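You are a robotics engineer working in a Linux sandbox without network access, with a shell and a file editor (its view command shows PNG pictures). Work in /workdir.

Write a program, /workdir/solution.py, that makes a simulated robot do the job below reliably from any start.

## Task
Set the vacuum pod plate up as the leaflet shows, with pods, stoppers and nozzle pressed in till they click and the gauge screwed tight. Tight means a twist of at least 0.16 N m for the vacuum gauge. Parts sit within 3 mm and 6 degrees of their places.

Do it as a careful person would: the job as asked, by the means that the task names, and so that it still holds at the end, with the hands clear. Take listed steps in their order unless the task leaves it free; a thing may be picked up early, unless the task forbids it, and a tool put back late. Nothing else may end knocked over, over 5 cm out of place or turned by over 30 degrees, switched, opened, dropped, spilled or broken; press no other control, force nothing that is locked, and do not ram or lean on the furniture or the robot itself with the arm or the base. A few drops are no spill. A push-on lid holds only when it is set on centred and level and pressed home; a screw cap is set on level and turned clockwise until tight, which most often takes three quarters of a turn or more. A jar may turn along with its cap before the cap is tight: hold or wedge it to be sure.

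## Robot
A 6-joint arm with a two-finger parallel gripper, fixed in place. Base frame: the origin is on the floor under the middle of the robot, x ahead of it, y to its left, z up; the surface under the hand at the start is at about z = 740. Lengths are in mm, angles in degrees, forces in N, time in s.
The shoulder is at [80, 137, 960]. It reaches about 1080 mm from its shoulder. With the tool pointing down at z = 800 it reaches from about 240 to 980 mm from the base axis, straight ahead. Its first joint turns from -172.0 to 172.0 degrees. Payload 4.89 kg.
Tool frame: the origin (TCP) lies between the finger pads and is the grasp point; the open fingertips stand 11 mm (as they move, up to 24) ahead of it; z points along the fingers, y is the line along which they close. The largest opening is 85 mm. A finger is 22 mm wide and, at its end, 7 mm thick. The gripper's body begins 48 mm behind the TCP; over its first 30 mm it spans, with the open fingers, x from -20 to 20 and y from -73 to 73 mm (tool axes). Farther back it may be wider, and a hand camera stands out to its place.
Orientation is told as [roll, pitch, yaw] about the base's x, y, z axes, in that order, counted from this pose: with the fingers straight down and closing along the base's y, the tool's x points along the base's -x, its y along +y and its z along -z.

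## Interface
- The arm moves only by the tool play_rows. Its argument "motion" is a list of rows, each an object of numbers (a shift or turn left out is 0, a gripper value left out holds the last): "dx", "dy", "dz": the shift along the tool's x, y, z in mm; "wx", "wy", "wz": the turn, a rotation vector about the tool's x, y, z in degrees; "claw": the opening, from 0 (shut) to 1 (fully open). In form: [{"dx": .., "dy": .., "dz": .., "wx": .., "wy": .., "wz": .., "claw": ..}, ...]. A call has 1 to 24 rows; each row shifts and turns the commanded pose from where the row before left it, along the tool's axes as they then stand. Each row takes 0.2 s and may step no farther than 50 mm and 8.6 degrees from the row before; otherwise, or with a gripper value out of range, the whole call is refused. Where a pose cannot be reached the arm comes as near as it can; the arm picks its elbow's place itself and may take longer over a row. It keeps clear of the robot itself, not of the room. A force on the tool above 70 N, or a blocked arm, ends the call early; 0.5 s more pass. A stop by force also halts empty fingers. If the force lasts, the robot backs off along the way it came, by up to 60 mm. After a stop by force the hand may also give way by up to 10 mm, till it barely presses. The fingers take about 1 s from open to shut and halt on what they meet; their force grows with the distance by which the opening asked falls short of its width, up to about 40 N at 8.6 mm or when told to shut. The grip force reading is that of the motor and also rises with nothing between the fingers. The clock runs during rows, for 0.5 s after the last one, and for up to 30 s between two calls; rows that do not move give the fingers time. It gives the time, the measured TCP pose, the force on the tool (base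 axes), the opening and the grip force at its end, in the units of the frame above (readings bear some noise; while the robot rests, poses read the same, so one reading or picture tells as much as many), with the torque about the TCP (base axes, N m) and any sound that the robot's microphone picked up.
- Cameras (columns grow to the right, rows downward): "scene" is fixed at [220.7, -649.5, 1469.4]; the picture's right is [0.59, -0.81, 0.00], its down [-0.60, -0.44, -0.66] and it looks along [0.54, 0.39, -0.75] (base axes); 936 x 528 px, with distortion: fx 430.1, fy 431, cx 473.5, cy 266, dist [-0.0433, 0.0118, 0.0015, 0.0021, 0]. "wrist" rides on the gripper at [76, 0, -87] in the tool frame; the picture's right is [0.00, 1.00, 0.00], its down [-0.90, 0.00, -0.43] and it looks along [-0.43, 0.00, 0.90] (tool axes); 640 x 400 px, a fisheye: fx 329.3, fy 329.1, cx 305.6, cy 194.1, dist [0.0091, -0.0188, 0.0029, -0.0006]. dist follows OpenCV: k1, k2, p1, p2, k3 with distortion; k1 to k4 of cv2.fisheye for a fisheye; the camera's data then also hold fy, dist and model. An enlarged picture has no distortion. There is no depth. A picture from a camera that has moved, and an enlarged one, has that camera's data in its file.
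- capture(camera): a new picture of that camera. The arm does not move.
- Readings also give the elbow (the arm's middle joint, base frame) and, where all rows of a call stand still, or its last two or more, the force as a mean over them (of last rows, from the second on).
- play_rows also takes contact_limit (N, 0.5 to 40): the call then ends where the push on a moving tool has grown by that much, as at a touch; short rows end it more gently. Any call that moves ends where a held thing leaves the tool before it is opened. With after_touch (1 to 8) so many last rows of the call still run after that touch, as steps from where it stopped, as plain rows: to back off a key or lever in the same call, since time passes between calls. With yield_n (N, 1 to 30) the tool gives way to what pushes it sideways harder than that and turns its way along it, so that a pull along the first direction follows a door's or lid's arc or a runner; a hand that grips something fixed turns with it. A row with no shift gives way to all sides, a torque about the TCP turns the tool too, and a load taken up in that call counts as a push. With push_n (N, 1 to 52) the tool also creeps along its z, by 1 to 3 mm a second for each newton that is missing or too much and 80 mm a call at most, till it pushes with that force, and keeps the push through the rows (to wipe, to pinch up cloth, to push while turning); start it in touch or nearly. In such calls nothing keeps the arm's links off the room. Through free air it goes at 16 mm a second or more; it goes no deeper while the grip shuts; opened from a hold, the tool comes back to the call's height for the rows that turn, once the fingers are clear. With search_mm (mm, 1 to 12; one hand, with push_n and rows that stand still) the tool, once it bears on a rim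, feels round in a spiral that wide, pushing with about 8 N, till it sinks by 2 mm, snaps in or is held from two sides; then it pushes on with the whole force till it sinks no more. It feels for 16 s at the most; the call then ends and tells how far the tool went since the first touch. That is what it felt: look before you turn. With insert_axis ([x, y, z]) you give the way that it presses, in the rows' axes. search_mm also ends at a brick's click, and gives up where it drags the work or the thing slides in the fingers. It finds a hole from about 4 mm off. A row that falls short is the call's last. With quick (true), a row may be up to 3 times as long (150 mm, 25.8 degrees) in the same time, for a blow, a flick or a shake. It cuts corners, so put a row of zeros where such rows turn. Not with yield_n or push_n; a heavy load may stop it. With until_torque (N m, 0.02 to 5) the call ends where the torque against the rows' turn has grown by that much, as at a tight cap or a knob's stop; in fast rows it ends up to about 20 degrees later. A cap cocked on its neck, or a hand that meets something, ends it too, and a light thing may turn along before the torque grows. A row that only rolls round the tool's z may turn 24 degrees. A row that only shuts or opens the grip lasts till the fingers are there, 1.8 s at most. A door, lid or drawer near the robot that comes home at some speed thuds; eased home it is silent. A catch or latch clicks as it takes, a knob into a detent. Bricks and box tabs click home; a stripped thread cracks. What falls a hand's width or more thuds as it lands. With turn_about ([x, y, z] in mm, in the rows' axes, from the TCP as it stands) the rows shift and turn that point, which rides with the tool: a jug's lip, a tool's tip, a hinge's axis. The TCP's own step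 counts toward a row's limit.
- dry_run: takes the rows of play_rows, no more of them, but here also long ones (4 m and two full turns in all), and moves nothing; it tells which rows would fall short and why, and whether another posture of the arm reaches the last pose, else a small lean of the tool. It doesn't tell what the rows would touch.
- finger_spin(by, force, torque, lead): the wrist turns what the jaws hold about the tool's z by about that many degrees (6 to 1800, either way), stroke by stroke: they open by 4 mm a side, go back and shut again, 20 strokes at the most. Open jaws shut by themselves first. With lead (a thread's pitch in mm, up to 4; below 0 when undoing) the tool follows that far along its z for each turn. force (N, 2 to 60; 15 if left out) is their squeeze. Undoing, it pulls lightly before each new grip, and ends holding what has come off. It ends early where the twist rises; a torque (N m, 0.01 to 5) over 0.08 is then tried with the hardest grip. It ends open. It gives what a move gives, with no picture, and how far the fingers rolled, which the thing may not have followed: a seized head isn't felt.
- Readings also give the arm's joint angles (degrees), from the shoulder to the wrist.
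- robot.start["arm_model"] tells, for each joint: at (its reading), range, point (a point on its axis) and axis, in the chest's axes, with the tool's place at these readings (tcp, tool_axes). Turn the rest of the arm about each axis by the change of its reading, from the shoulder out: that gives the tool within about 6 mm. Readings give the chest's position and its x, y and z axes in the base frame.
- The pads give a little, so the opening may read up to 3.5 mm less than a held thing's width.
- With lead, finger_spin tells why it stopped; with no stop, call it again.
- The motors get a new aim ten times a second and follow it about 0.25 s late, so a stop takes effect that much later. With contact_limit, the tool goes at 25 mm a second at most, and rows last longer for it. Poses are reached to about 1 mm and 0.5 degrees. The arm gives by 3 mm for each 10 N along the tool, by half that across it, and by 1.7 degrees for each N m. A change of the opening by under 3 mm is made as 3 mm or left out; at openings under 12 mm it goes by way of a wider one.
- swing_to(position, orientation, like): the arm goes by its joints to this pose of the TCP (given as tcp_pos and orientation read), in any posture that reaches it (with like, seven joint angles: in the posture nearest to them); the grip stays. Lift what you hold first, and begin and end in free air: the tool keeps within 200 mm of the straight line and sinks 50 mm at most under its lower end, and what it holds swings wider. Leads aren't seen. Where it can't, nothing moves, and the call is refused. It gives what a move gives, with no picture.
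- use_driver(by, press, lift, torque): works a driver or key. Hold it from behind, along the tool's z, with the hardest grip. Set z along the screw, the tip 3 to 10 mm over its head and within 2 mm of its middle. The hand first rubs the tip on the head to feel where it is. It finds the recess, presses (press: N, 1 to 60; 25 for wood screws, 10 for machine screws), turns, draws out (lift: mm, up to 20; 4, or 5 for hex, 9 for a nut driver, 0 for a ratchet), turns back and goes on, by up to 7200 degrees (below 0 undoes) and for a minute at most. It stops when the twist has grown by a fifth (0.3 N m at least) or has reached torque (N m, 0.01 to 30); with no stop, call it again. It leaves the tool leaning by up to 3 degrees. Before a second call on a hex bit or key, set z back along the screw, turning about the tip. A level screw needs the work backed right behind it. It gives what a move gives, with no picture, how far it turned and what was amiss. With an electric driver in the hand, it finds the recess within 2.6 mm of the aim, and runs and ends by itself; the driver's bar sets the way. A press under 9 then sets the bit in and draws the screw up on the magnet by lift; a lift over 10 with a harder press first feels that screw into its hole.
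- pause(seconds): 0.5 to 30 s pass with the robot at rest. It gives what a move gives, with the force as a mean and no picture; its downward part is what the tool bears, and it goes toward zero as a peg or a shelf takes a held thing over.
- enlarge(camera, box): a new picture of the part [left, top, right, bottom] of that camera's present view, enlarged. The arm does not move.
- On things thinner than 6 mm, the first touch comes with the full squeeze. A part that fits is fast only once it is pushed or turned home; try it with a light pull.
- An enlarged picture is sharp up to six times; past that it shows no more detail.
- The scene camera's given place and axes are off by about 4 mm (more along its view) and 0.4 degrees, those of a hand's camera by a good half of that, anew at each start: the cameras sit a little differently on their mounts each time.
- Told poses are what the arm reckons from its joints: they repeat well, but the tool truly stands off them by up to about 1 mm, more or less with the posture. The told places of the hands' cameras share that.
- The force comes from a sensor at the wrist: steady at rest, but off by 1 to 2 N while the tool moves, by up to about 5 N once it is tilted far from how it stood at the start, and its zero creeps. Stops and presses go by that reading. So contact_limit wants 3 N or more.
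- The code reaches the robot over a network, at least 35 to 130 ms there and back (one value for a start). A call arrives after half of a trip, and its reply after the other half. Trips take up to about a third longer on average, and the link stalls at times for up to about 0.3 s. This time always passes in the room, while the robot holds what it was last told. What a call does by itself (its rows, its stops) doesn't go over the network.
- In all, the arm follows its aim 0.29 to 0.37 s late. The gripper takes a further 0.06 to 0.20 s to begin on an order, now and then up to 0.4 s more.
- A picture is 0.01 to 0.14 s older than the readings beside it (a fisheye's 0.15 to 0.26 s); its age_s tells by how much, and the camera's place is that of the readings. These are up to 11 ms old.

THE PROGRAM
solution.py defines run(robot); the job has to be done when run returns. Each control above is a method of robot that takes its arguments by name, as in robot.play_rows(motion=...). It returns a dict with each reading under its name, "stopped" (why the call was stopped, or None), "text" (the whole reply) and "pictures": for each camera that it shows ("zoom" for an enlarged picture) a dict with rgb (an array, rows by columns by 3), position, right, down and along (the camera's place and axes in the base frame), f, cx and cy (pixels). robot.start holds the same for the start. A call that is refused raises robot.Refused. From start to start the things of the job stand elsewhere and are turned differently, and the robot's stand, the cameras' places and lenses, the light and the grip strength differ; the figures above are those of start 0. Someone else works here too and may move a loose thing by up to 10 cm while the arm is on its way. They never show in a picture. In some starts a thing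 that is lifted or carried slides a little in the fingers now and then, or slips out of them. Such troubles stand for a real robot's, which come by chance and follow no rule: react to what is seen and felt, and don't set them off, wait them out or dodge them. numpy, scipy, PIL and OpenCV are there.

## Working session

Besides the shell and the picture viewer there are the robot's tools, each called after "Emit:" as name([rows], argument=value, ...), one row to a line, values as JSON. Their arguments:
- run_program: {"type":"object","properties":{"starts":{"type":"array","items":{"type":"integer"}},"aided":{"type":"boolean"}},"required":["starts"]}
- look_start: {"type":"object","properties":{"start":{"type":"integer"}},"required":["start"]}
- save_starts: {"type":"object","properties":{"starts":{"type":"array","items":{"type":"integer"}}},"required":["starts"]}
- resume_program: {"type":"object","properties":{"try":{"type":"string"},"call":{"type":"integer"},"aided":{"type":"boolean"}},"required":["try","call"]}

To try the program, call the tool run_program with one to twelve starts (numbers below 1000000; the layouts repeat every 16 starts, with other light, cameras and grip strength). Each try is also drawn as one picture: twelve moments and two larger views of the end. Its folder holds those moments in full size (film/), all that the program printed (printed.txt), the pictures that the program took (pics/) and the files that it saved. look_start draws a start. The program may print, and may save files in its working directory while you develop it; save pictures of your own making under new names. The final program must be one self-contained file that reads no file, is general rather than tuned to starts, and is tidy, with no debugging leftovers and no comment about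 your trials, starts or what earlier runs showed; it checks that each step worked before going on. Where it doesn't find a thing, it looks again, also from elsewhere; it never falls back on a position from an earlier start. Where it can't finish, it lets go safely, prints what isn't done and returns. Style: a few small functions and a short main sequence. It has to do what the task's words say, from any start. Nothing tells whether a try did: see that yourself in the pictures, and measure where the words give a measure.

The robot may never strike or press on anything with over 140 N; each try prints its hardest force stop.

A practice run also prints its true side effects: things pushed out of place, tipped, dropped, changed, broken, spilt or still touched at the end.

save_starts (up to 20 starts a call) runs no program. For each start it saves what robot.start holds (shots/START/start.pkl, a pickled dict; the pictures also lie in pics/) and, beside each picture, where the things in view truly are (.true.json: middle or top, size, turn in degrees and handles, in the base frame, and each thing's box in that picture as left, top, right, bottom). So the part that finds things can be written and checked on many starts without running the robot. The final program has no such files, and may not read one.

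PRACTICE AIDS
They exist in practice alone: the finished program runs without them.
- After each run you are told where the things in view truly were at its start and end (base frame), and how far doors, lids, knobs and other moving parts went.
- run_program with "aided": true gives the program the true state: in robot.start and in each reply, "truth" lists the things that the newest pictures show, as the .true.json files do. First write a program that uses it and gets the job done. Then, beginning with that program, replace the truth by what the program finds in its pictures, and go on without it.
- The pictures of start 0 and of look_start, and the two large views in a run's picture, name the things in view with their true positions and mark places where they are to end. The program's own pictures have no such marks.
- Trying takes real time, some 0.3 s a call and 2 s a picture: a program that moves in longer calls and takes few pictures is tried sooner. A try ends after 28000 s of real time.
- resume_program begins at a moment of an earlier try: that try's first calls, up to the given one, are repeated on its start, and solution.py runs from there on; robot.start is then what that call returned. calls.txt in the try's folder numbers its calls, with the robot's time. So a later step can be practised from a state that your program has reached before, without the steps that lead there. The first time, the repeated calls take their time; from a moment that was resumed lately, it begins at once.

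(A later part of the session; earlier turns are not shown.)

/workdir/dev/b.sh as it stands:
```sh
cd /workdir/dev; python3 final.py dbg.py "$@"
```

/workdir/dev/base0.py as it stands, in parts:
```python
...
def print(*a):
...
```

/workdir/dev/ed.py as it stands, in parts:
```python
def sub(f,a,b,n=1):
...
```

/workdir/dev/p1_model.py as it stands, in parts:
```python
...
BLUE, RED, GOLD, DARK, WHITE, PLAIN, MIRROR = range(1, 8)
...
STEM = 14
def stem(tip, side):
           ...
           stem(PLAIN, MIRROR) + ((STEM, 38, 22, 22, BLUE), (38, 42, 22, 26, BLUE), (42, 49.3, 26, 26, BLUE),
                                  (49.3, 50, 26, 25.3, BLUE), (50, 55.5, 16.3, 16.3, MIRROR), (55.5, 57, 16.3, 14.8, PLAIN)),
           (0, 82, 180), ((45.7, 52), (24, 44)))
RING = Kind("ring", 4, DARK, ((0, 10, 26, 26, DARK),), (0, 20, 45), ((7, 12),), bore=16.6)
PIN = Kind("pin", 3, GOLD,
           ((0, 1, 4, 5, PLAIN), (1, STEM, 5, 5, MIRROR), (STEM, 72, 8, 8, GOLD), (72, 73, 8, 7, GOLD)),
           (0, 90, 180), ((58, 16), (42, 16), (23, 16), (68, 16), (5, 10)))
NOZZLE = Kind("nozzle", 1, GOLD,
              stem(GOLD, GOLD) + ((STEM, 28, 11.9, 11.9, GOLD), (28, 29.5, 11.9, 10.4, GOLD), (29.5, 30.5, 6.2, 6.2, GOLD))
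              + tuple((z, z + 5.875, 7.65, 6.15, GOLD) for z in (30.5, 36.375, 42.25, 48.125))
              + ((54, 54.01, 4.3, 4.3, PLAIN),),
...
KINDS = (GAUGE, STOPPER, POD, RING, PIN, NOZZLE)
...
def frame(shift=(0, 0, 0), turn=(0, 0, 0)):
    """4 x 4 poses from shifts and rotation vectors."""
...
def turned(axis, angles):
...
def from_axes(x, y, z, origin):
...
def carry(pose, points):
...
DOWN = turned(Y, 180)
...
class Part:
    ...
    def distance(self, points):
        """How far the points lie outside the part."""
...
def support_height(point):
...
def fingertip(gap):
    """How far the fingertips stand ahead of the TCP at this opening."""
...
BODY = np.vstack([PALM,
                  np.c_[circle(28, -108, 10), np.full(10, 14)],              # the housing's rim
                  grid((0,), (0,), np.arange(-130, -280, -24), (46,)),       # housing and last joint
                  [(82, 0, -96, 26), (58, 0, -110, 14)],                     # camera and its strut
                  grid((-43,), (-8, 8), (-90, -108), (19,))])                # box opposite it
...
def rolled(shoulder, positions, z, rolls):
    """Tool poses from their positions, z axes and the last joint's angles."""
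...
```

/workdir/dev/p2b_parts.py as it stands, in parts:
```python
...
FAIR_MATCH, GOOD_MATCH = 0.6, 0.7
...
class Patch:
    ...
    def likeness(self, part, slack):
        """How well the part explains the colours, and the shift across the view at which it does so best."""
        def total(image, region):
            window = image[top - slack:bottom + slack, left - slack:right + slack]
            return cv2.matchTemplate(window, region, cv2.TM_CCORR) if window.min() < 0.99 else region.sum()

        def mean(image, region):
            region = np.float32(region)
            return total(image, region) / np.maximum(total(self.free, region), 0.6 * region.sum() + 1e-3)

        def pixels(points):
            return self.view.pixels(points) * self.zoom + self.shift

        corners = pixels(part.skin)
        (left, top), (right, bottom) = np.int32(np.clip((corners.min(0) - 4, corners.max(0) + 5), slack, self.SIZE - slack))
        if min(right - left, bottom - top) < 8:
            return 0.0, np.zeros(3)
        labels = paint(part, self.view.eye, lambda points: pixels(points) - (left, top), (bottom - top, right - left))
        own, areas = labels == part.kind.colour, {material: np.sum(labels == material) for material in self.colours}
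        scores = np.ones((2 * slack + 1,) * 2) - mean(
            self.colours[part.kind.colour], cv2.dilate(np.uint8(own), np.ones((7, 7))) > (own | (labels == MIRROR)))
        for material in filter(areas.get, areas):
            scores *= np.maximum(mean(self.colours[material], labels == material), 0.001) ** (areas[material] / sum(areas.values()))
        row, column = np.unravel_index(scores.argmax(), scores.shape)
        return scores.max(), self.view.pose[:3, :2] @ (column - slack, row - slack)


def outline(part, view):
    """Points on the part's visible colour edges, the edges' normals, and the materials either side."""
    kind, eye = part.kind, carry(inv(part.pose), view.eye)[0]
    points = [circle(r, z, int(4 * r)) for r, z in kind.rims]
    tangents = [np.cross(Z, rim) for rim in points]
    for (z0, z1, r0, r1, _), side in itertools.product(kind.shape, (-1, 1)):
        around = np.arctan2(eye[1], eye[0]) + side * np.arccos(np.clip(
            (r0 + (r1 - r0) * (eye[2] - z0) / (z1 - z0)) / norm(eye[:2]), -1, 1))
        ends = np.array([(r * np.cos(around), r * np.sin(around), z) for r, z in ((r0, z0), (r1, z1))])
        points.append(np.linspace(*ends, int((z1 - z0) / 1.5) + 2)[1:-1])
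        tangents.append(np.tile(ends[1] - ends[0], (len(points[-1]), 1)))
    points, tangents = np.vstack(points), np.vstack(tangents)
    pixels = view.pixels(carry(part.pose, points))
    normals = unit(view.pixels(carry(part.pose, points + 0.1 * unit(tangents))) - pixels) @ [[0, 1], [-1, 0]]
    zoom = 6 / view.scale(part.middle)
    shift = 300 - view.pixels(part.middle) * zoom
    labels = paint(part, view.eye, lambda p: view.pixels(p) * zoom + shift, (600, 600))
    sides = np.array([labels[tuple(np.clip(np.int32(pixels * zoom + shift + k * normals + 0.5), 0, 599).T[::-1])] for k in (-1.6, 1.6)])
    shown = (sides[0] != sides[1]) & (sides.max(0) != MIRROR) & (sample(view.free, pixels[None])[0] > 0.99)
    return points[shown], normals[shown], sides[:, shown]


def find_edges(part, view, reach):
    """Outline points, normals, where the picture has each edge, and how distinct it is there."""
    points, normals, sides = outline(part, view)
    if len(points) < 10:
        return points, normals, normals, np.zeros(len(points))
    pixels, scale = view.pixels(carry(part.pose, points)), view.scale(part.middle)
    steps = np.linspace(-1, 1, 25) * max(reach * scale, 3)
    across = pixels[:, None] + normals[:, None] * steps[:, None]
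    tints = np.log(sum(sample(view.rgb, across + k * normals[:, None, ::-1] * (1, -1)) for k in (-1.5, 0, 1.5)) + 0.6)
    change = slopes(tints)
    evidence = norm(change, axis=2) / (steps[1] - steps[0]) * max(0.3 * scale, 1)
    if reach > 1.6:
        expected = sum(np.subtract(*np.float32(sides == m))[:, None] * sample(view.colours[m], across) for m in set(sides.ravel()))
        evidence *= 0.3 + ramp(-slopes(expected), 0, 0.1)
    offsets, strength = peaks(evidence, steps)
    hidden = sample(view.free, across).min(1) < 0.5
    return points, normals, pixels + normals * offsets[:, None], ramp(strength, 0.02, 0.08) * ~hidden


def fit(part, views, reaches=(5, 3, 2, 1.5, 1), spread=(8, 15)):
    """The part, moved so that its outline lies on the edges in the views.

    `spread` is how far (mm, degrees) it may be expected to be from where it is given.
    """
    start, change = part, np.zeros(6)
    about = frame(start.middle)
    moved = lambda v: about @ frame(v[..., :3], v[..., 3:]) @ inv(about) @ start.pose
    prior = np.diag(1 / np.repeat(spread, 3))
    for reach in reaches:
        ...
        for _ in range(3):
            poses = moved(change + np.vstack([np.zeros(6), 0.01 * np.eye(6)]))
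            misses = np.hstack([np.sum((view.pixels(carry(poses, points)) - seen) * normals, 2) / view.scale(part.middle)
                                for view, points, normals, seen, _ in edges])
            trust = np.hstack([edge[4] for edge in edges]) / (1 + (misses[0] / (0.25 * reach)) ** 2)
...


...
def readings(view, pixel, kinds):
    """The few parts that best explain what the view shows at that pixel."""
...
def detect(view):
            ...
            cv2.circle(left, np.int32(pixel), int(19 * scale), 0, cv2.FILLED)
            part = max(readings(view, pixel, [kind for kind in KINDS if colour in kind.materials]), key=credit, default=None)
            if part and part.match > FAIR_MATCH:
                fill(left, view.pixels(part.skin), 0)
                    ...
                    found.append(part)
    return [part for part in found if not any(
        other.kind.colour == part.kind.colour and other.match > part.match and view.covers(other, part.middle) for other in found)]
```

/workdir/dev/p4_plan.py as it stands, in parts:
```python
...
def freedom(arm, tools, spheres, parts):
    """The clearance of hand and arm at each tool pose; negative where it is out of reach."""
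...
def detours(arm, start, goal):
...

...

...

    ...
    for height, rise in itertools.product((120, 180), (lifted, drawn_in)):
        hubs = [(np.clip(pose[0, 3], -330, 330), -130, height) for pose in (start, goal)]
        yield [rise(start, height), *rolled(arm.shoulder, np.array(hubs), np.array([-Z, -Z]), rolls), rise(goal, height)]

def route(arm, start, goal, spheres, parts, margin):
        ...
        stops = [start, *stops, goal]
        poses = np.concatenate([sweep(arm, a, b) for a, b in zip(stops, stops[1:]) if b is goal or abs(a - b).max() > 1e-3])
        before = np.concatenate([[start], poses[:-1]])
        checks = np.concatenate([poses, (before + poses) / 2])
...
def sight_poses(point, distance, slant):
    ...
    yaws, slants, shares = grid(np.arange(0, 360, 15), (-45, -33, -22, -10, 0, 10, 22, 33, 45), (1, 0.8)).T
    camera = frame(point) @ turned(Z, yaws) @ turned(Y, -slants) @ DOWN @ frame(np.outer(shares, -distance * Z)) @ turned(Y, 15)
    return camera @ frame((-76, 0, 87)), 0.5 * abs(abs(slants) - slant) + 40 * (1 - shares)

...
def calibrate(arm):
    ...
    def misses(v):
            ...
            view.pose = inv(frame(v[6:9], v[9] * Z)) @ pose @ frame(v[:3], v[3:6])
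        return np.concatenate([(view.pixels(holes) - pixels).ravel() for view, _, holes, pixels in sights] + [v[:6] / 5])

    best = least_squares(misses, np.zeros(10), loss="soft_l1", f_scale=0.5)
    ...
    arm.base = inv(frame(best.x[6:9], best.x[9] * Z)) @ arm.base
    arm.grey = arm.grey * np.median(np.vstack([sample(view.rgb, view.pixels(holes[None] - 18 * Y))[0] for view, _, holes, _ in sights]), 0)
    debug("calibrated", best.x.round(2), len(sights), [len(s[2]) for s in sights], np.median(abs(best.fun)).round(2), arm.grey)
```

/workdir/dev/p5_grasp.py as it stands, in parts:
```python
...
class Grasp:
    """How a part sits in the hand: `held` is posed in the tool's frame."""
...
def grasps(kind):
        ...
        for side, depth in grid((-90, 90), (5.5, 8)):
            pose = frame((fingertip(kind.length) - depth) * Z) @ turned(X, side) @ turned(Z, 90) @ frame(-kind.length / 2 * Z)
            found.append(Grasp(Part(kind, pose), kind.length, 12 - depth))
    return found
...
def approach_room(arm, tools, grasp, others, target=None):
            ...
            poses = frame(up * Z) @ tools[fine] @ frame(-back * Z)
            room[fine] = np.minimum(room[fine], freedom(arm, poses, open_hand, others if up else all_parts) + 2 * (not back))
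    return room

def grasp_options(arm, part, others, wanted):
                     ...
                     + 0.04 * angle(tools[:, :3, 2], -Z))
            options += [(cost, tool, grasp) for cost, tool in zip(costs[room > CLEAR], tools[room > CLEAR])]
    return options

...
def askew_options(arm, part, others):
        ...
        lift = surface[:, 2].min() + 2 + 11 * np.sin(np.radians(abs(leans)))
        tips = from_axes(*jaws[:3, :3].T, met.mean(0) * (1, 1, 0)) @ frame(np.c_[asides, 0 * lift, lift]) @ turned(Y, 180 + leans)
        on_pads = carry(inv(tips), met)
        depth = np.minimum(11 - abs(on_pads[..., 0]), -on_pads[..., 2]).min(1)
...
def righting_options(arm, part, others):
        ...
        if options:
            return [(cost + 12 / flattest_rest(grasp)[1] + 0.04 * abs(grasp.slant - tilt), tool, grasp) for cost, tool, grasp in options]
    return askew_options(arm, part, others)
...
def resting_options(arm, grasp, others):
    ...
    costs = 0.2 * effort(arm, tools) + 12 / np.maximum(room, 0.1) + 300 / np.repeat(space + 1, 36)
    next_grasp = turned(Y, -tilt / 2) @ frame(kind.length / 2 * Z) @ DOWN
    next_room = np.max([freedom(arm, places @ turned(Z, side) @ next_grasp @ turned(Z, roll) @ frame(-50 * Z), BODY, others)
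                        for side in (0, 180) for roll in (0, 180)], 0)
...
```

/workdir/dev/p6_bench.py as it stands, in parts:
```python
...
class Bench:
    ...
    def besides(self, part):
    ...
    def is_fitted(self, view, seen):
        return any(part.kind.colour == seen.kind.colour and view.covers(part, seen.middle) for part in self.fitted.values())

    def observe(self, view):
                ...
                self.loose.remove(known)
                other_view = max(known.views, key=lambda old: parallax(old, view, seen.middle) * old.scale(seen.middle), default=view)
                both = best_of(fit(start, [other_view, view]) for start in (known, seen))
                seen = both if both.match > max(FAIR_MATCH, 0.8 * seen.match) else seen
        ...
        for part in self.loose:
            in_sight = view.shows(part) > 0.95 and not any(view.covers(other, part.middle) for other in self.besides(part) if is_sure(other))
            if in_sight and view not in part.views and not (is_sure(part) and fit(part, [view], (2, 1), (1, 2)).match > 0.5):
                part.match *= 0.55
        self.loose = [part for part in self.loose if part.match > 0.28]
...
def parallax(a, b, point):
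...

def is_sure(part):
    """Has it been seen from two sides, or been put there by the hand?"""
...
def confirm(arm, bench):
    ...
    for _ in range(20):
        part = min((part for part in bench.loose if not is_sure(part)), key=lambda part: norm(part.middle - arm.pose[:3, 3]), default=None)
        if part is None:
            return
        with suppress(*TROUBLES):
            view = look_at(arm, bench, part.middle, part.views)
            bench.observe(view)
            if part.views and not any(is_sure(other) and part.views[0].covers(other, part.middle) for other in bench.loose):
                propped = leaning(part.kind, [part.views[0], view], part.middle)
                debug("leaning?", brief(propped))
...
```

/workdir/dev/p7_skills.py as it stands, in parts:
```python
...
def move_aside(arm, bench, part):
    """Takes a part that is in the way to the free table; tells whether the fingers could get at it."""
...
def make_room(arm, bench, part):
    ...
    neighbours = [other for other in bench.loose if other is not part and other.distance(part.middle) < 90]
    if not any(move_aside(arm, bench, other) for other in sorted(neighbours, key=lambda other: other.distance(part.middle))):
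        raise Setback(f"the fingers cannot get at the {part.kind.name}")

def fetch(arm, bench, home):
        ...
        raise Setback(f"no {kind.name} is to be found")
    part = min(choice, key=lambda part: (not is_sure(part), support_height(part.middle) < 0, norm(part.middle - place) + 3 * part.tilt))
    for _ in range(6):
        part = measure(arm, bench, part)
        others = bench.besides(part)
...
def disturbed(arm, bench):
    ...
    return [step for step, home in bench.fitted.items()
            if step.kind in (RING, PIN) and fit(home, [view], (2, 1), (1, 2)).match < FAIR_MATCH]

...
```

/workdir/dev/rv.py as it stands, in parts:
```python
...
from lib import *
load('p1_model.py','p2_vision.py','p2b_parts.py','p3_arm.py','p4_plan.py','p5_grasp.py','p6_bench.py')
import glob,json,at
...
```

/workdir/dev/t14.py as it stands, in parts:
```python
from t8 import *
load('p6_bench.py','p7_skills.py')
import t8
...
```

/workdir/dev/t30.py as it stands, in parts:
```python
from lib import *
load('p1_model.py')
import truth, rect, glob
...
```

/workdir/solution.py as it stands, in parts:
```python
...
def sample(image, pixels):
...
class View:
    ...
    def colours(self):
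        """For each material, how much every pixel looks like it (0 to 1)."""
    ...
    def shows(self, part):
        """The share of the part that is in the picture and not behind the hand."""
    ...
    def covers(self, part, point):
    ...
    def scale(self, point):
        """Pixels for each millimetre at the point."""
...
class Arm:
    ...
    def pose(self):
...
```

```bash
cd /workdir/dev; python3 - <<'E'
from ed import *
f='p1_model.py'
sub(f,'''(50, 55.5, 16.3, 16.3, MIRROR), (55.5, 57, 16.3, 14.8, PLAIN)),''','''(50, 55.5, 16.3, 16.3, MIRROR),
                                  (55.5, 57, 16.3, 14.8, PLAIN)),''')
sub(f,'''              stem(GOLD, GOLD) + ((STEM, 28,''','''              stem(GOLD, GOLD)
              + ((STEM, 28,''')
f='p2b_parts.py'
sub(f,'''        corners = pixels(part.skin)
        (left, top), (right, bottom) = np.int32(np.clip((corners.min(0) - 4, corners.max(0) + 5), slack, self.SIZE - slack))
''','''        corners = pixels(part.skin).min(0) - 4, pixels(part.skin).max(0) + 5
        (left, top), (right, bottom) = np.int32(np.clip(corners, slack, self.SIZE - slack))
''')
sub(f,'''            scores *= np.maximum(mean(self.colours[material], labels == material), 0.001) ** (areas[material] / sum(areas.values()))
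''','''            share = areas[material] / sum(areas.values())
            scores *= np.maximum(mean(self.colours[material], labels == material), 0.001) ** share
''')
sub(f,'''    sides = np.array([labels[tuple(np.clip(np.int32(pixels * zoom + shift + k * normals + 0.5), 0, 599).T[::-1])] for k in (-1.6, 1.6)])
''','''    sides = np.array([labels[tuple(np.clip(np.int32(pixels * zoom + shift + k * normals + 0.5), 0, 599).T[::-1])]
                      for k in (-1.6, 1.6)])
''')
sub(f,'''sample(view.colours[m], across) for m in set(sides.ravel()))''','''sample(view.colours[m], across)
                       for m in set(sides.ravel()))''')
sub(f,'''            misses = np.hstack([np.sum((view.pixels(carry(poses, points)) - seen) * normals, 2) / view.scale(part.middle)
                                for view''','''            misses = np.hstack([np.sum((view.pixels(carry(poses, points)) - seen) * normals, 2)
                                / view.scale(part.middle) for view''')
sub(f,'''            part = max(readings(view, pixel, [kind for kind in KINDS if colour in kind.materials]), key=credit, default=None)
''','''            kinds = [kind for kind in KINDS if colour in kind.materials]
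            part = max(readings(view, pixel, kinds), key=credit, default=None)
''')
sub(f,'''    return [part for part in found if not any(
        other.kind.colour == part.kind.colour and other.match > part.match and view.covers(other, part.middle) for other in found)]''','''    return [part for part in found if not any(other.kind.colour == part.kind.colour and other.match > part.match
                                              and view.covers(other, part.middle) for other in found)]''')
f='p4_plan.py'
sub(f,'''        hubs = [(np.clip(pose[0, 3], -330, 330), -130, height) for pose in (start, goal)]
        yield [rise(start, height), *rolled(arm.shoulder, np.array(hubs), np.array([-Z, -Z]), rolls), rise(goal, height)]''','''        hubs = np.array([(np.clip(pose[0, 3], -330, 330), -130, height) for pose in (start, goal)])
        yield [rise(start, height), *rolled(arm.shoulder, hubs, np.array([-Z, -Z]), rolls), rise(goal, height)]''')
sub(f,'''for a, b in zip(stops, stops[1:]) if b is goal''','''for a, b in zip(stops, stops[1:])
                                if b is goal''')
sub(f,'''    camera = frame(point) @ turned(Z, yaws) @ turned(Y, -slants) @ DOWN @ frame(np.outer(shares, -distance * Z)) @ turned(Y, 15)
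''','''    towards = frame(point) @ turned(Z, yaws) @ turned(Y, -slants) @ DOWN
    camera = towards @ frame(np.outer(shares, -distance * Z)) @ turned(Y, 15)
''')
sub(f,'''        return np.concatenate([(view.pixels(holes) - pixels).ravel() for view, _, holes, pixels in sights] + [v[:6] / 5])
''','''        offsets = [(view.pixels(holes) - pixels).ravel() for view, _, holes, pixels in sights]
        return np.concatenate(offsets + [v[:6] / 5])
''')
sub(f,'''    arm.grey = arm.grey * np.median(np.vstack([sample(view.rgb, view.pixels(holes[None] - 18 * Y))[0] for view, _, holes, _ in sights]), 0)
''','''    beside_holes = [sample(view.rgb, view.pixels(holes[None] - 18 * Y))[0] for view, _, holes, _ in sights]
    arm.grey = arm.grey * np.median(np.vstack(beside_holes), 0)
''')
f='p5_grasp.py'
sub(f,'''            pose = frame((fingertip(kind.length) - depth) * Z) @ turned(X, side) @ turned(Z, 90) @ frame(-kind.length / 2 * Z)
            found.append(Grasp(Part(kind, pose), kind.length, 12 - depth))''','''            middle = frame((fingertip(kind.length) - depth) * Z) @ turned(X, side) @ turned(Z, 90)
            found.append(Grasp(Part(kind, middle @ frame(-kind.length / 2 * Z)), kind.length, 12 - depth))''')
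sub(f,'''            room[fine] = np.minimum(room[fine], freedom(arm, poses, open_hand, others if up else all_parts) + 2 * (not back))
''','''            gaps = freedom(arm, poses, open_hand, others if up else all_parts)
            room[fine] = np.minimum(room[fine], gaps + 2 * (not back))
''')
sub(f,'''        tips = from_axes(*jaws[:3, :3].T, met.mean(0) * (1, 1, 0)) @ frame(np.c_[asides, 0 * lift, lift]) @ turned(Y, 180 + leans)
''','''        between = from_axes(*jaws[:3, :3].T, met.mean(0) * (1, 1, 0))
        tips = between @ frame(np.c_[asides, 0 * lift, lift]) @ turned(Y, 180 + leans)
''')
sub(f,'''tool, grasp) for cost, tool, grasp in options]''','''tool, grasp)
                    for cost, tool, grasp in options]''')
sub(f,'''    next_grasp = turned(Y, -tilt / 2) @ frame(kind.length / 2 * Z) @ DOWN
    next_room = np.max([freedom(arm, places @ turned(Z, side) @ next_grasp @ turned(Z, roll) @ frame(-50 * Z), BODY, others)''','''    next_grasp = turned(Y, -tilt / 2) @ frame(kind.length / 2 * Z) @ DOWN @ frame(-50 * Z)
    next_room = np.max([freedom(arm, places @ turned(Z, side) @ next_grasp @ turned(Z, roll), BODY, others)''')
f='p6_bench.py'
sub(f,'''view.covers(part, seen.middle) for part in self.fitted.values())''','''view.covers(part, seen.middle)
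                   for part in self.fitted.values())''')
sub(f,'''                other_view = max(known.views, key=lambda old: parallax(old, view, seen.middle) * old.scale(seen.middle), default=view)
''','''                other_view = max(known.views, default=view,
                                 key=lambda old: parallax(old, view, seen.middle) * old.scale(seen.middle))
''')
sub(f,'''            in_sight = view.shows(part) > 0.95 and not any(view.covers(other, part.middle) for other in self.besides(part) if is_sure(other))
            if in_sight and view not in part.views and not (is_sure(part) and fit(part, [view], (2, 1), (1, 2)).match > 0.5):
''','''            hidden = any(view.covers(other, part.middle) for other in self.besides(part) if is_sure(other))
            unseen = view.shows(part) > 0.95 and not hidden and view not in part.views
            if unseen and not (is_sure(part) and match_in_place(part, view) > 0.5):
''')
sub(f,'''        part = min((part for part in bench.loose if not is_sure(part)), key=lambda part: norm(part.middle - arm.pose[:3, 3]), default=None)
        if part is None:
            return
''','''        doubtful = [part for part in bench.loose if not is_sure(part)]
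        if not doubtful:
            return
        part = min(doubtful, key=lambda part: norm(part.middle - arm.pose[:3, 3]))
''')
sub(f,'''            if part.views and not any(is_sure(other) and part.views[0].covers(other, part.middle) for other in bench.loose):
''','''            known = filter(is_sure, bench.loose)
            if part.views and not any(part.views[0].covers(other, part.middle) for other in known):
''')
sub(f,'''def is_sure(part):''','''def match_in_place(part, view):
    return fit(part, [view], (2, 1), (1, 2)).match


def is_sure(part):''')
f='p7_skills.py'
sub(f,'''    if not any(move_aside(arm, bench, other) for other in sorted(neighbours, key=lambda other: other.distance(part.middle))):
''','''    neighbours.sort(key=lambda other: other.distance(part.middle))
    if not any(move_aside(arm, bench, other) for other in neighbours):
''')
sub(f,'''    part = min(choice, key=lambda part: (not is_sure(part), support_height(part.middle) < 0, norm(part.middle - place) + 3 * part.tilt))
''','''    part = min(choice, key=lambda part: (not is_sure(part), support_height(part.middle) < 0,
                                         norm(part.middle - place) + 3 * part.tilt))
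''')
sub(f,'''in (RING, PIN) and fit(home, [view], (2, 1), (1, 2)).match < FAIR_MATCH]''','''in (RING, PIN) and match_in_place(home, view) < FAIR_MATCH]''')
E
awk 'length>120 && !/debug/{print FILENAME":"FNR": "$0}' p[1-7]*.py; python3 final.py; cd /tmp; python3 - <<'E'
import ast,builtins
s=open('/workdir/solution.py').read(); t=ast.parse(s)
names=[n.id for n in ast.walk(t) if isinstance(n,ast.Name) and isinstance(n.ctx,ast.Load)]+[n.attr for n in ast.walk(t) if isinstance(n,ast.Attribute)]
defs=[n.name for n in ast.walk(t) if isinstance(n,(ast.FunctionDef,ast.ClassDef))]+[n.id for n in ast.walk(t) if isinstance(n,ast.Name) and isinstance(n.ctx,ast.Store)]+[a.arg for n in ast.walk(t) if isinstance(n,ast.arguments) for a in n.args+n.kwonlyargs+[x for x in (n.vararg,n.kwarg) if x]]
print('unused',sorted(set(defs)-set(names)))
print('undefined',sorted({n.id for n in ast.walk(t) if isinstance(n,ast.Name)}-set(defs)-set(dir(builtins))))
E
cd /workdir/dev; ./b.sh
```

```text
1662 lines
unused ['_', '__init__', '__str__', 'run']
undefined ['Rotation', 'cached_property', 'cv2', 'dataclass', 'inv', 'itertools', 'least_squares', 'lru_cache', 'norm', 'np', 'refusal', 'suppress', 'trouble']
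1754 lines
```

Emit:
run_program(starts=[46,32,34,37,38,39,40,41,47])

```text
start 46: the program ran to its end; ended at 969 s after 498 calls; force stops 0; side effects: none; picture: runs/021_start46/film.png
truly, at the start (base frame, mm): seal ring middle [512.0, -507.0, 751.0], turned -173.0 degrees; seal ring middle [521.0, -400.0, 754.0], turned -56.0 degrees; seal ring middle [640.0, -350.0, 754.0], turned -90.0 degrees; seal ring middle [697.0, -489.0, 754.0], turned -25.0 degrees; stop pin middle [615.0, 250.0, 788.0], turned -90.0 degrees; stop pin middle [615.0, 190.0, 788.0], turned -90.0 degrees; stop pin middle [615.0, 130.0, 788.0], turned -90.0 degrees; vacuum pod middle [551.0, 231.0, 777.0], turned -13.0 degrees; vacuum pod middle [778.0, 389.0, 768.0], turned 80.0 degrees; vacuum pod middle [527.0, 141.0, 777.0], turned -143.0 degrees; vacuum pod middle [775.0, 150.0, 781.0], turned -90.0 degrees; port stopper middle [894.0, -352.0, 752.0], turned 96.0 degrees; port stopper middle [775.0, -410.0, 768.0], turned -90.0 degrees; hose nozzle middle [597.0, -489.0, 761.0], turned 90.0 degrees; vacuum gauge middle [710.0, -395.0, 765.0], turned -90.0 degrees
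truly, at the end (base frame, mm): seal ring middle [610.0, -95.0, 819.0], turned -129.0 degrees; seal ring middle [695.0, -96.0, 819.0], turned -27.0 degrees; seal ring middle [696.0, -16.0, 819.0], turned -61.0 degrees; seal ring middle [610.0, -15.0, 819.0], turned -26.0 degrees; stop pin middle [652.0, 33.0, 799.0], turned -178.0 degrees; stop pin middle [760.0, -96.0, 799.0], turned -120.0 degrees; stop pin middle [760.0, -15.0, 799.0], turned -152.0 degrees; vacuum pod middle [610.0, -15.0, 793.0], turned -39.0 degrees; vacuum pod middle [610.0, -95.0, 793.0], turned -38.0 degrees; vacuum pod middle [695.0, -95.0, 793.0], turned -168.0 degrees; vacuum pod middle [695.0, -15.0, 793.0], turned -100.0 degrees; port stopper middle [610.0, -175.0, 779.0], turned -168.0 degrees; port stopper middle [695.0, -175.0, 779.0], turned -74.0 degrees; hose nozzle middle [730.0, -239.0, 791.0], turned -63.0 degrees; vacuum gauge middle [608.0, -238.0, 798.0], turned -36.0 degrees; pod plate middle [670.0, -110.0, 770.0], turned -90.0 degrees
All parts are fitted and checked.

start 32: the program ran to its end; ended at 1126 s after 568 calls; force stops 0; side effects: none; picture: runs/021_start32/film.png
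truly, at the start (base frame, mm): seal ring middle [459.0, -315.0, 752.0], turned 148.0 degrees; seal ring middle [466.0, -186.0, 754.0], turned -166.0 degrees; seal ring middle [555.0, -462.0, 753.0], turned -159.0 degrees; seal ring middle [577.0, -338.0, 754.0], turned 86.0 degrees; stop pin middle [565.0, 300.0, 788.0], turned -90.0 degrees; stop pin middle [565.0, 240.0, 788.0], turned -90.0 degrees; stop pin middle [565.0, 180.0, 788.0], turned -90.0 degrees; vacuum pod middle [472.0, 285.0, 777.0], turned 27.0 degrees; vacuum pod middle [647.0, 427.0, 768.0], turned 27.0 degrees; vacuum pod middle [433.0, -56.0, 764.0], turned -101.0 degrees; vacuum pod middle [796.0, 253.0, 764.0], turned 82.0 degrees; port stopper middle [671.0, -405.0, 761.0], turned 103.0 degrees; port stopper middle [456.0, -413.0, 755.0], turned 177.0 degrees; hose nozzle middle [642.0, -404.0, 761.0], turned 153.0 degrees; vacuum gauge middle [676.0, -350.0, 765.0], turned 178.0 degrees; pod plate middle [620.0, -60.0, 770.0], turned -90.0 degrees
truly, at the end (base frame, mm): seal ring middle [646.0, -45.0, 819.0], turned -169.0 degrees; seal ring middle [560.0, 35.0, 819.0], turned -122.0 degrees; seal ring middle [561.0, -45.0, 819.0], turned -122.0 degrees; seal ring middle [645.0, 35.0, 819.0], turned 122.0 degrees; stop pin middle [603.0, 83.0, 799.0], turned -171.0 degrees; stop pin middle [711.0, -45.0, 799.0], turned -90.0 degrees; stop pin middle [711.0, 35.0, 799.0], turned -95.0 degrees; vacuum pod middle [645.0, 35.0, 793.0], turned -3.0 degrees; vacuum pod middle [560.0, -45.0, 793.0], turned 25.0 degrees; vacuum pod middle [645.0, -45.0, 793.0], turned -14.0 degrees; vacuum pod middle [560.0, 35.0, 793.0], turned -44.0 degrees; port stopper middle [560.0, -125.0, 779.0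], turned 100.0 degrees; port stopper middle [645.0, -125.0, 779.0], turned -153.0 degrees; hose nozzle middle [681.0, -188.0, 791.0], turned -149.0 degrees; vacuum gauge middle [559.0, -188.0, 798.0], turned 177.0 degrees; pod plate middle [620.0, -60.0, 770.0], turned -90.0 degrees
All parts are fitted and checked.

start 34: the program ran to its end; ended at 1324 s after 661 calls; force stops 0; side effects: none; picture: runs/021_start34/film.png
truly, at the start (base frame, mm): seal ring middle [455.0, -165.0, 751.0], turned 179.0 degrees; seal ring middle [507.0, -267.0, 754.0], turned -96.0 degrees; seal ring middle [457.0, -409.0, 751.0], turned -91.0 degrees; seal ring middle [585.0, -349.0, 754.0], turned -105.0 degrees; stop pin middle [565.0, 350.0, 788.0], turned -90.0 degrees; stop pin middle [565.0, 290.0, 788.0], turned -90.0 degrees; stop pin middle [565.0, 230.0, 788.0], turned -90.0 degrees; vacuum pod middle [494.0, 304.0, 777.0], turned 164.0 degrees; vacuum pod middle [499.0, 384.0, 777.0], turned -119.0 degrees; vacuum pod middle [470.0, 203.0, 777.0], turned 95.0 degrees; vacuum pod middle [725.0, 250.0, 781.0], turned -90.0 degrees; port stopper middle [811.0, -296.0, 755.0], turned -34.0 degrees; port stopper middle [673.0, -299.0, 764.0], turned -166.0 degrees; hose nozzle middle [601.0, -241.0, 761.0], turned 105.0 degrees; vacuum gauge middle [667.0, -353.0, 765.0], turned 88.0 degrees; pod plate middle [620.0, -10.0, 770.0], turned -90.0 degrees
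truly, at the end (base frame, mm): seal ring middle [645.0, 85.0, 819.0], turned -129.0 degrees; seal ring middle [645.0, 5.0, 819.0], turned -58.0 degrees; seal ring middle [560.0, 5.0, 819.0], turned -34.0 degrees; seal ring middle [560.0, 85.0, 819.0], turned -68.0 degrees; stop pin middle [602.0, 134.0, 799.0], turned -112.0 degrees; stop pin middle [710.0, 6.0, 799.0], turned -120.0 degrees; stop pin middle [710.0, 86.0, 799.0], turned -160.0 degrees; vacuum pod middle [645.0, 5.0, 793.0], turned 81.0 degrees; vacuum pod middle [560.0, 6.0, 793.0], turned -42.0 degrees; vacuum pod middle [560.0, 86.0, 793.0], turned 83.0 degrees; vacuum pod middle [645.0, 85.0, 793.0], turned -101.0 degrees; port stopper middle [560.0, -74.0, 779.0], turned -166.0 degrees; port stopper middle [645.0, -75.0, 779.0], turned -148.0 degrees; hose nozzle middle [680.0, -137.0, 791.0], turned -132.0 degrees; vacuum gauge middle [558.0, -137.0, 798.0], turned 65.0 degrees; pod plate middle [620.0, -9.0, 770.0], turned -90.0 degrees
stopper at (65, -60): the fingers did not get hold of the stopper
pod at (-15, -60): the pod could not be lifted (stopped in row 3: the held thing left the tool; the commanded pose is now the measured one)
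pod at (-15, -60): the pod could not be lifted (stopped in row 4: the held thing left the tool; the commanded pose is now the measured one)
All parts are fitted and checked.

start 37: the program ran to its end; ended at 1022 s after 514 calls; force stops 0; side effects: none; picture: runs/021_start37/film.png
truly, at the start (base frame, mm): seal ring middle [855.0, 54.0, 752.0], turned 86.0 degrees; seal ring middle [771.0, 85.0, 754.0], turned -45.0 degrees; seal ring middle [940.0, 150.0, 754.0], turned -69.0 degrees; seal ring middle [831.0, 145.0, 754.0], turned -45.0 degrees; stop pin middle [329.0, 612.0, 788.0], turned -45.0 degrees; stop pin middle [371.0, 569.0, 788.0], turned -45.0 degrees; stop pin middle [414.0, 527.0, 788.0], turned -45.0 degrees; vacuum pod middle [276.0, 736.0, 768.0], turned 145.0 degrees; vacuum pod middle [441.0, 816.0, 764.0], turned -2.0 degrees; vacuum pod middle [385.0, 454.0, 777.0], turned -109.0 degrees; vacuum pod middle [240.0, 593.0, 768.0], turned 45.0 degrees; port stopper middle [591.0, 187.0, 752.0], turned -77.0 degrees; port stopper middle [803.0, 204.0, 764.0], turned -148.0 degrees; hose nozzle middle [699.0, 163.0, 761.0], turned 137.0 degrees; vacuum gauge middle [861.0, 234.0, 765.0], turned -131.0 degrees
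truly, at the end (base frame, mm): seal ring middle [569.0, 364.0, 819.0], turned 129.0 degrees; seal ring middle [629.0, 425.0, 819.0], turned -17.0 degrees; seal ring middle [512.0, 421.0, 819.0], turned 12.0 degrees; seal ring middle [573.0, 481.0, 819.0], turned -14.0 degrees; stop pin middle [509.0, 485.0, 799.0], turned -105.0 degrees; stop pin middle [675.0, 470.0, 799.0], turned -35.0 degrees; stop pin middle [619.0, 527.0, 799.0], turned -28.0 degrees; vacuum pod middle [569.0, 364.0, 793.0], turned -25.0 degrees; vacuum pod middle [513.0, 421.0, 793.0], turned -11.0 degrees; vacuum pod middle [573.0, 481.0, 793.0], turned -119.0 degrees; vacuum pod middle [630.0, 424.0, 793.0], turned 15.0 degrees; port stopper middle [626.0, 308.0, 779.0], turned -59.0 degrees; port stopper middle [686.0, 368.0, 779.0], turned -133.0 degrees; hose nozzle middle [757.0, 348.0, 792.0], turned -26.0 degrees; vacuum gauge middle [669.0, 262.0, 798.0], turned -143.0 degrees; pod plate middle [623.0, 396.0, 770.0], turned -45.0 degrees
All parts are fitted and checked.

start 38: the program ran to its end; ended at 1067 s after 551 calls; force stops 0; side effects: none; picture: runs/021_start38/film.png
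truly, at the start (base frame, mm): seal ring middle [576.0, -286.0, 754.0], turned 150.0 degrees; seal ring middle [564.0, -408.0, 751.0], turned -73.0 degrees; seal ring middle [690.0, -250.0, 754.0], turned -90.0 degrees; seal ring middle [676.0, -379.0, 754.0], turned 21.0 degrees; stop pin middle [665.0, 350.0, 788.0], turned -90.0 degrees; stop pin middle [665.0, 290.0, 788.0], turned -90.0 degrees; stop pin middle [665.0, 230.0, 788.0], turned -90.0 degrees; vacuum pod middle [588.0, 332.0, 777.0], turned 69.0 degrees; vacuum pod middle [743.0, 474.0, 768.0], turned 151.0 degrees; vacuum pod middle [740.0, 250.0, 781.0], turned -90.0 degrees; vacuum pod middle [577.0, 248.0, 777.0], turned -8.0 degrees; port stopper middle [750.0, -367.0, 764.0], turned 125.0 degrees; port stopper middle [830.0, -493.0, 752.0], turned 3.0 degrees; hose nozzle middle [949.0, -259.0, 752.0], turned -3.0 degrees; vacuum gauge middle [760.0, -295.0, 765.0], turned -90.0 degrees; pod plate middle [720.0, -10.0, 770.0], turned -90.0 degrees
truly, at the end (base frame, mm): seal ring middle [745.0, 6.0, 819.0], turned 162.0 degrees; seal ring middle [660.0, 5.0, 819.0], turned -76.0 degrees; seal ring middle [745.0, 85.0, 819.0], turned -63.0 degrees; seal ring middle [660.0, 86.0, 819.0], turned 68.0 degrees; stop pin middle [702.0, 134.0, 799.0], turned -120.0 degrees; stop pin middle [810.0, 6.0, 799.0], turned -170.0 degrees; stop pin middle [810.0, 85.0, 799.0], turned -130.0 degrees; vacuum pod middle [660.0, 85.0, 793.0], turned 48.0 degrees; vacuum pod middle [660.0, 5.0, 793.0], turned -68.0 degrees; vacuum pod middle [745.0, 85.0, 793.0], turned -108.0 degrees; vacuum pod middle [745.0, 5.0, 793.0], turned -28.0 degrees; port stopper middle [745.0, -75.0, 779.0], turned 172.0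 degrees; port stopper middle [660.0, -75.0, 779.0], turned -7.0 degrees; hose nozzle middle [780.0, -138.0, 791.0], turned -114.0 degrees; vacuum gauge middle [658.0, -138.0, 798.0], turned -96.0 degrees; pod plate middle [720.0, -10.0, 770.0], turned -90.0 degrees
stopper at (65, 25): the fingers did not get hold of the stopper
ring at (-15, -60): the fingers did not get hold of the ring
All parts are fitted and checked.

start 39: the program ran to its end; ended at 911 s after 450 calls; force stops 0; side effects: none; picture: runs/021_start39/film.png
truly, at the start (base frame, mm): seal ring middle [487.0, -188.0, 754.0], turned 102.0 degrees; seal ring middle [481.0, -337.0, 754.0], turned 38.0 degrees; seal ring middle [652.0, -197.0, 754.0], turned 119.0 degrees; seal ring middle [646.0, -294.0, 754.0], turned -66.0 degrees; stop pin middle [565.0, 400.0, 788.0], turned -90.0 degrees; stop pin middle [565.0, 340.0, 788.0], turned -90.0 degrees; stop pin middle [565.0, 280.0, 788.0], turned -90.0 degrees; vacuum pod middle [640.0, 390.0, 781.0], turned -90.0 degrees; vacuum pod middle [725.0, 390.0, 781.0], turned -90.0 degrees; vacuum pod middle [456.0, 332.0, 768.0], turned -105.0 degrees; vacuum pod middle [725.0, 300.0, 781.0], turned -90.0 degrees; port stopper middle [521.0, -269.0, 764.0], turned 123.0 degrees; port stopper middle [763.0, -350.0, 764.0], turned -9.0 degrees; hose nozzle middle [751.0, -153.0, 761.0], turned -60.0 degrees; vacuum gauge middle [561.0, -356.0, 765.0], turned -14.0 degrees; pod plate middle [620.0, 40.0, 770.0], turned -90.0 degrees
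truly, at the end (base frame, mm): seal ring middle [645.0, 55.0, 819.0], turned 133.0 degrees; seal ring middle [560.0, 55.0, 819.0], turned 82.0 degrees; seal ring middle [645.0, 136.0, 819.0], turned 146.0 degrees; seal ring middle [560.0, 135.0, 819.0], turned -24.0 degrees; stop pin middle [602.0, 183.0, 799.0], turned -75.0 degrees; stop pin middle [709.0, 55.0, 799.0], turned -89.0 degrees; stop pin middle [710.0, 135.0, 799.0], turned -81.0 degrees; vacuum pod middle [645.0, 55.0, 793.0], turned -120.0 degrees; vacuum pod middle [560.0, 55.0, 793.0], turned -108.0 degrees; vacuum pod middle [560.0, 135.0, 793.0], turned -105.0 degrees; vacuum pod middle [645.0, 135.0, 793.0], turned -100.0 degrees; port stopper middle [645.0, -25.0, 779.0], turned 157.0 degrees; port stopper middle [560.0, -25.0, 779.0], turned 29.0 degrees; hose nozzle middle [680.0, -88.0, 791.0], turned 137.0 degrees; vacuum gauge middle [558.0, -88.0, 798.0], turned 54.0 degrees; pod plate middle [620.0, 40.0, 770.0], turned -90.0 degrees
All parts are fitted and checked.

start 40: the program ran to its end; ended at 962 s after 486 calls; force stops 0; side effects: none; picture: runs/021_start40/film.png
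truly, at the start (base frame, mm): seal ring middle [462.0, -349.0, 753.0], turned 30.0 degrees; seal ring middle [461.0, -469.0, 753.0], turned -81.0 degrees; seal ring middle [590.0, -400.0, 754.0], turned -90.0 degrees; seal ring middle [664.0, -469.0, 754.0], turned -124.0 degrees; stop pin middle [565.0, 200.0, 788.0], turned -90.0 degrees; stop pin middle [565.0, 140.0, 788.0], turned -90.0 degrees; stop pin middle [565.0, 80.0, 788.0], turned -90.0 degrees; vacuum pod middle [673.0, 276.0, 764.0], turned -5.0 degrees; vacuum pod middle [498.0, 207.0, 777.0], turned -129.0 degrees; vacuum pod middle [478.0, 57.0, 777.0], turned -151.0 degrees; vacuum pod middle [725.0, 100.0, 781.0], turned -90.0 degrees; port stopper middle [774.0, -474.0, 755.0], turned -39.0 degrees; port stopper middle [577.0, -554.0, 764.0], turned 105.0 degrees; hose nozzle middle [578.0, -505.0, 761.0], turned 40.0 degrees; vacuum gauge middle [440.0, -225.0, 760.0], turned -116.0 degrees; pod parts board middle [615.0, -160.0, 753.0], turned -90.0 degrees
truly, at the end (base frame, mm): seal ring middle [560.0, -65.0, 819.0], turned 71.0 degrees; seal ring middle [560.0, -145.0, 819.0], turned -37.0 degrees; seal ring middle [645.0, -64.0, 819.0], turned -56.0 degrees; seal ring middle [645.0, -145.0, 819.0], turned -95.0 degrees; stop pin middle [602.0, -16.0, 799.0], turned -111.0 degrees; stop pin middle [710.0, -145.0, 799.0], turned -112.0 degrees; stop pin middle [710.0, -65.0, 799.0], turned -116.0 degrees; vacuum pod middle [560.0, -145.0, 793.0], turned -54.0 degrees; vacuum pod middle [560.0, -65.0, 793.0], turned -159.0 degrees; vacuum pod middle [645.0, -145.0, 793.0], turned -137.0 degrees; vacuum pod middle [645.0, -65.0, 793.0], turned -110.0 degrees; port stopper middle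 [645.0, -225.0, 779.0], turned -28.0 degrees; port stopper middle [560.0, -225.0, 779.0], turned 121.0 degrees; hose nozzle middle [680.0, -288.0, 791.0], turned 173.0 degrees; vacuum gauge middle [558.0, -288.0, 798.0], turned -106.0 degrees; pod plate middle [620.0, -160.0, 770.0], turned -90.0 degrees
gauge at (128, -62): the gauge has moved
All parts are fitted and checked.

start 41: the program ran to its end; ended at 2203 s after 873 calls; force stops 1, the hardest at 70 N; side effects: none; picture: runs/021_start41/film.png
truly, at the start (base frame, mm): seal ring middle [546.0, -312.0, 754.0], turned -12.0 degrees; seal ring middle [497.0, -395.0, 754.0], turned -163.0 degrees; seal ring middle [463.0, -19.0, 754.0], turned 163.0 degrees; seal ring middle [621.0, -390.0, 754.0], turned -26.0 degrees; stop pin middle [565.0, 300.0, 788.0], turned -90.0 degrees; stop pin middle [565.0, 240.0, 788.0], turned -90.0 degrees; stop pin middle [565.0, 180.0, 788.0], turned -90.0 degrees; vacuum pod middle [640.0, 290.0, 781.0], turned -90.0 degrees; vacuum pod middle [744.0, 434.0, 768.0], turned 48.0 degrees; vacuum pod middle [640.0, 200.0, 781.0], turned -90.0 degrees; vacuum pod middle [514.0, 268.0, 777.0], turned -11.0 degrees; port stopper middle [647.0, -459.0, 764.0], turned 120.0 degrees; port stopper middle [605.0, -284.0, 764.0], turned -4.0 degrees; hose nozzle middle [841.0, -324.0, 752.0], turned 7.0 degrees; vacuum gauge middle [432.0, -160.0, 763.0], turned 91.0 degrees; cracked rubber mount middle [497.0, -705.0, 768.0], turned -90.0 degrees
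truly, at the end (base frame, mm): seal ring middle [645.0, -46.0, 819.0], turned 17.0 degrees; seal ring middle [560.0, 35.0, 819.0], turned -90.0 degrees; seal ring middle [645.0, 35.0, 819.0], turned -144.0 degrees; seal ring middle [608.0, 1.0, 783.0], turned 168.0 degrees; stop pin middle [565.0, 300.0, 788.0], turned -90.0 degrees; stop pin middle [565.0, 240.0, 788.0], turned -90.0 degrees; stop pin middle [565.0, 180.0, 788.0], turned -90.0 degrees; vacuum pod middle [645.0, -45.0, 793.0], turned -120.0 degrees; vacuum pod middle [560.0, -45.0, 793.0], turned 12.0 degrees; vacuum pod middle [645.0, 35.0, 793.0], turned -110.0 degrees; vacuum pod middle [560.0, 35.0, 793.0], turned -36.0 degrees; port stopper middle [560.0, -125.0, 779.0], turned 135.0 degrees; port stopper middle [645.0, -125.0, 779.0], turned 15.0 degrees; hose nozzle middle [841.0, -324.0, 752.0], turned 7.0 degrees; vacuum gauge middle [558.0, -188.0, 798.0], turned 115.0 degrees; leaflet middle [875.0, -60.0, 873.0], turned -90.0 degrees
ring at (-95, -60): the ring does not sit right
ring at (-95, -60): the ring is not to be seen in the fingers
ring at (-95, -60): the fingers did not get hold of the ring
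ring at (-95, -60): the fingers did not get hold of the ring
ring at (-95, -60): the fingers did not get hold of the ring
ring at (-95, -60): the ring is not where it was
ring at (-15, -60): no ring is to be found
ring at (-15, -60): no ring is to be found
ring at (-15, -60): no ring is to be found
ring at (-15, -60): no ring is to be found
ring at (-15, -60): no ring is to be found
TIME UP

start 47: the program ran to its end; ended at 1044 s after 519 calls; force stops 0; side effects: none; picture: runs/021_start47/film.png
truly, at the start (base frame, mm): seal ring middle [541.0, -359.0, 754.0], turned 52.0 degrees; seal ring middle [550.0, -460.0, 754.0], turned 86.0 degrees; seal ring middle [640.0, -350.0, 754.0], turned -90.0 degrees; seal ring middle [619.0, -503.0, 754.0], turned -172.0 degrees; stop pin middle [615.0, 250.0, 788.0], turned -90.0 degrees; stop pin middle [615.0, 190.0, 788.0], turned -90.0 degrees; stop pin middle [615.0, 130.0, 788.0], turned -90.0 degrees; vacuum pod middle [690.0, 240.0, 781.0], turned -90.0 degrees; vacuum pod middle [789.0, 381.0, 768.0], turned -106.0 degrees; vacuum pod middle [690.0, 150.0, 781.0], turned -90.0 degrees; vacuum pod middle [555.0, 128.0, 777.0], turned 15.0 degrees; port stopper middle [522.0, -212.0, 764.0], turned 69.0 degrees; port stopper middle [693.0, -380.0, 764.0], turned 172.0 degrees; hose nozzle middle [920.0, -396.0, 752.0], turned 1.0 degrees; vacuum gauge middle [711.0, -499.0, 765.0], turned -76.0 degrees; pod plate middle [670.0, -110.0, 770.0], turned -90.0 degrees
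truly, at the end (base frame, mm): seal ring middle [694.0, -95.0, 819.0], turned 78.0 degrees; seal ring middle [610.0, -15.0, 819.0], turned 132.0 degrees; seal ring middle [695.0, -15.0, 819.0], turned -60.0 degrees; seal ring middle [610.0, -95.0, 819.0], turned -140.0 degrees; stop pin middle [652.0, 33.0, 799.0], turned -151.0 degrees; stop pin middle [760.0, -95.0, 799.0], turned -96.0 degrees; stop pin middle [760.0, -15.0, 799.0], turned -77.0 degrees; vacuum pod middle [610.0, -15.0, 793.0], turned -90.0 degrees; vacuum pod middle [610.0, -95.0, 793.0], turned 175.0 degrees; vacuum pod middle [695.0, -15.0, 793.0], turned -109.0 degrees; vacuum pod middle [695.0, -95.0, 793.0], turned -5.0 degrees; port stopper middle [695.0, -175.0, 779.0], turned 83.0 degrees; port stopper middle [610.0, -175.0, 779.0], turned 178.0 degrees; hose nozzle middle [730.0, -238.0, 791.0], turned -91.0 degrees; vacuum gauge middle [608.0, -238.0, 798.0], turned -61.0 degrees; pod plate middle [670.0, -110.0, 770.0], turned -90.0 degrees
nozzle at (128, 60): the arm stopped on its way (stopped in row 6: the held thing left the tool; the commanded pose is now the measured one)
All parts are fitted and checked.
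```

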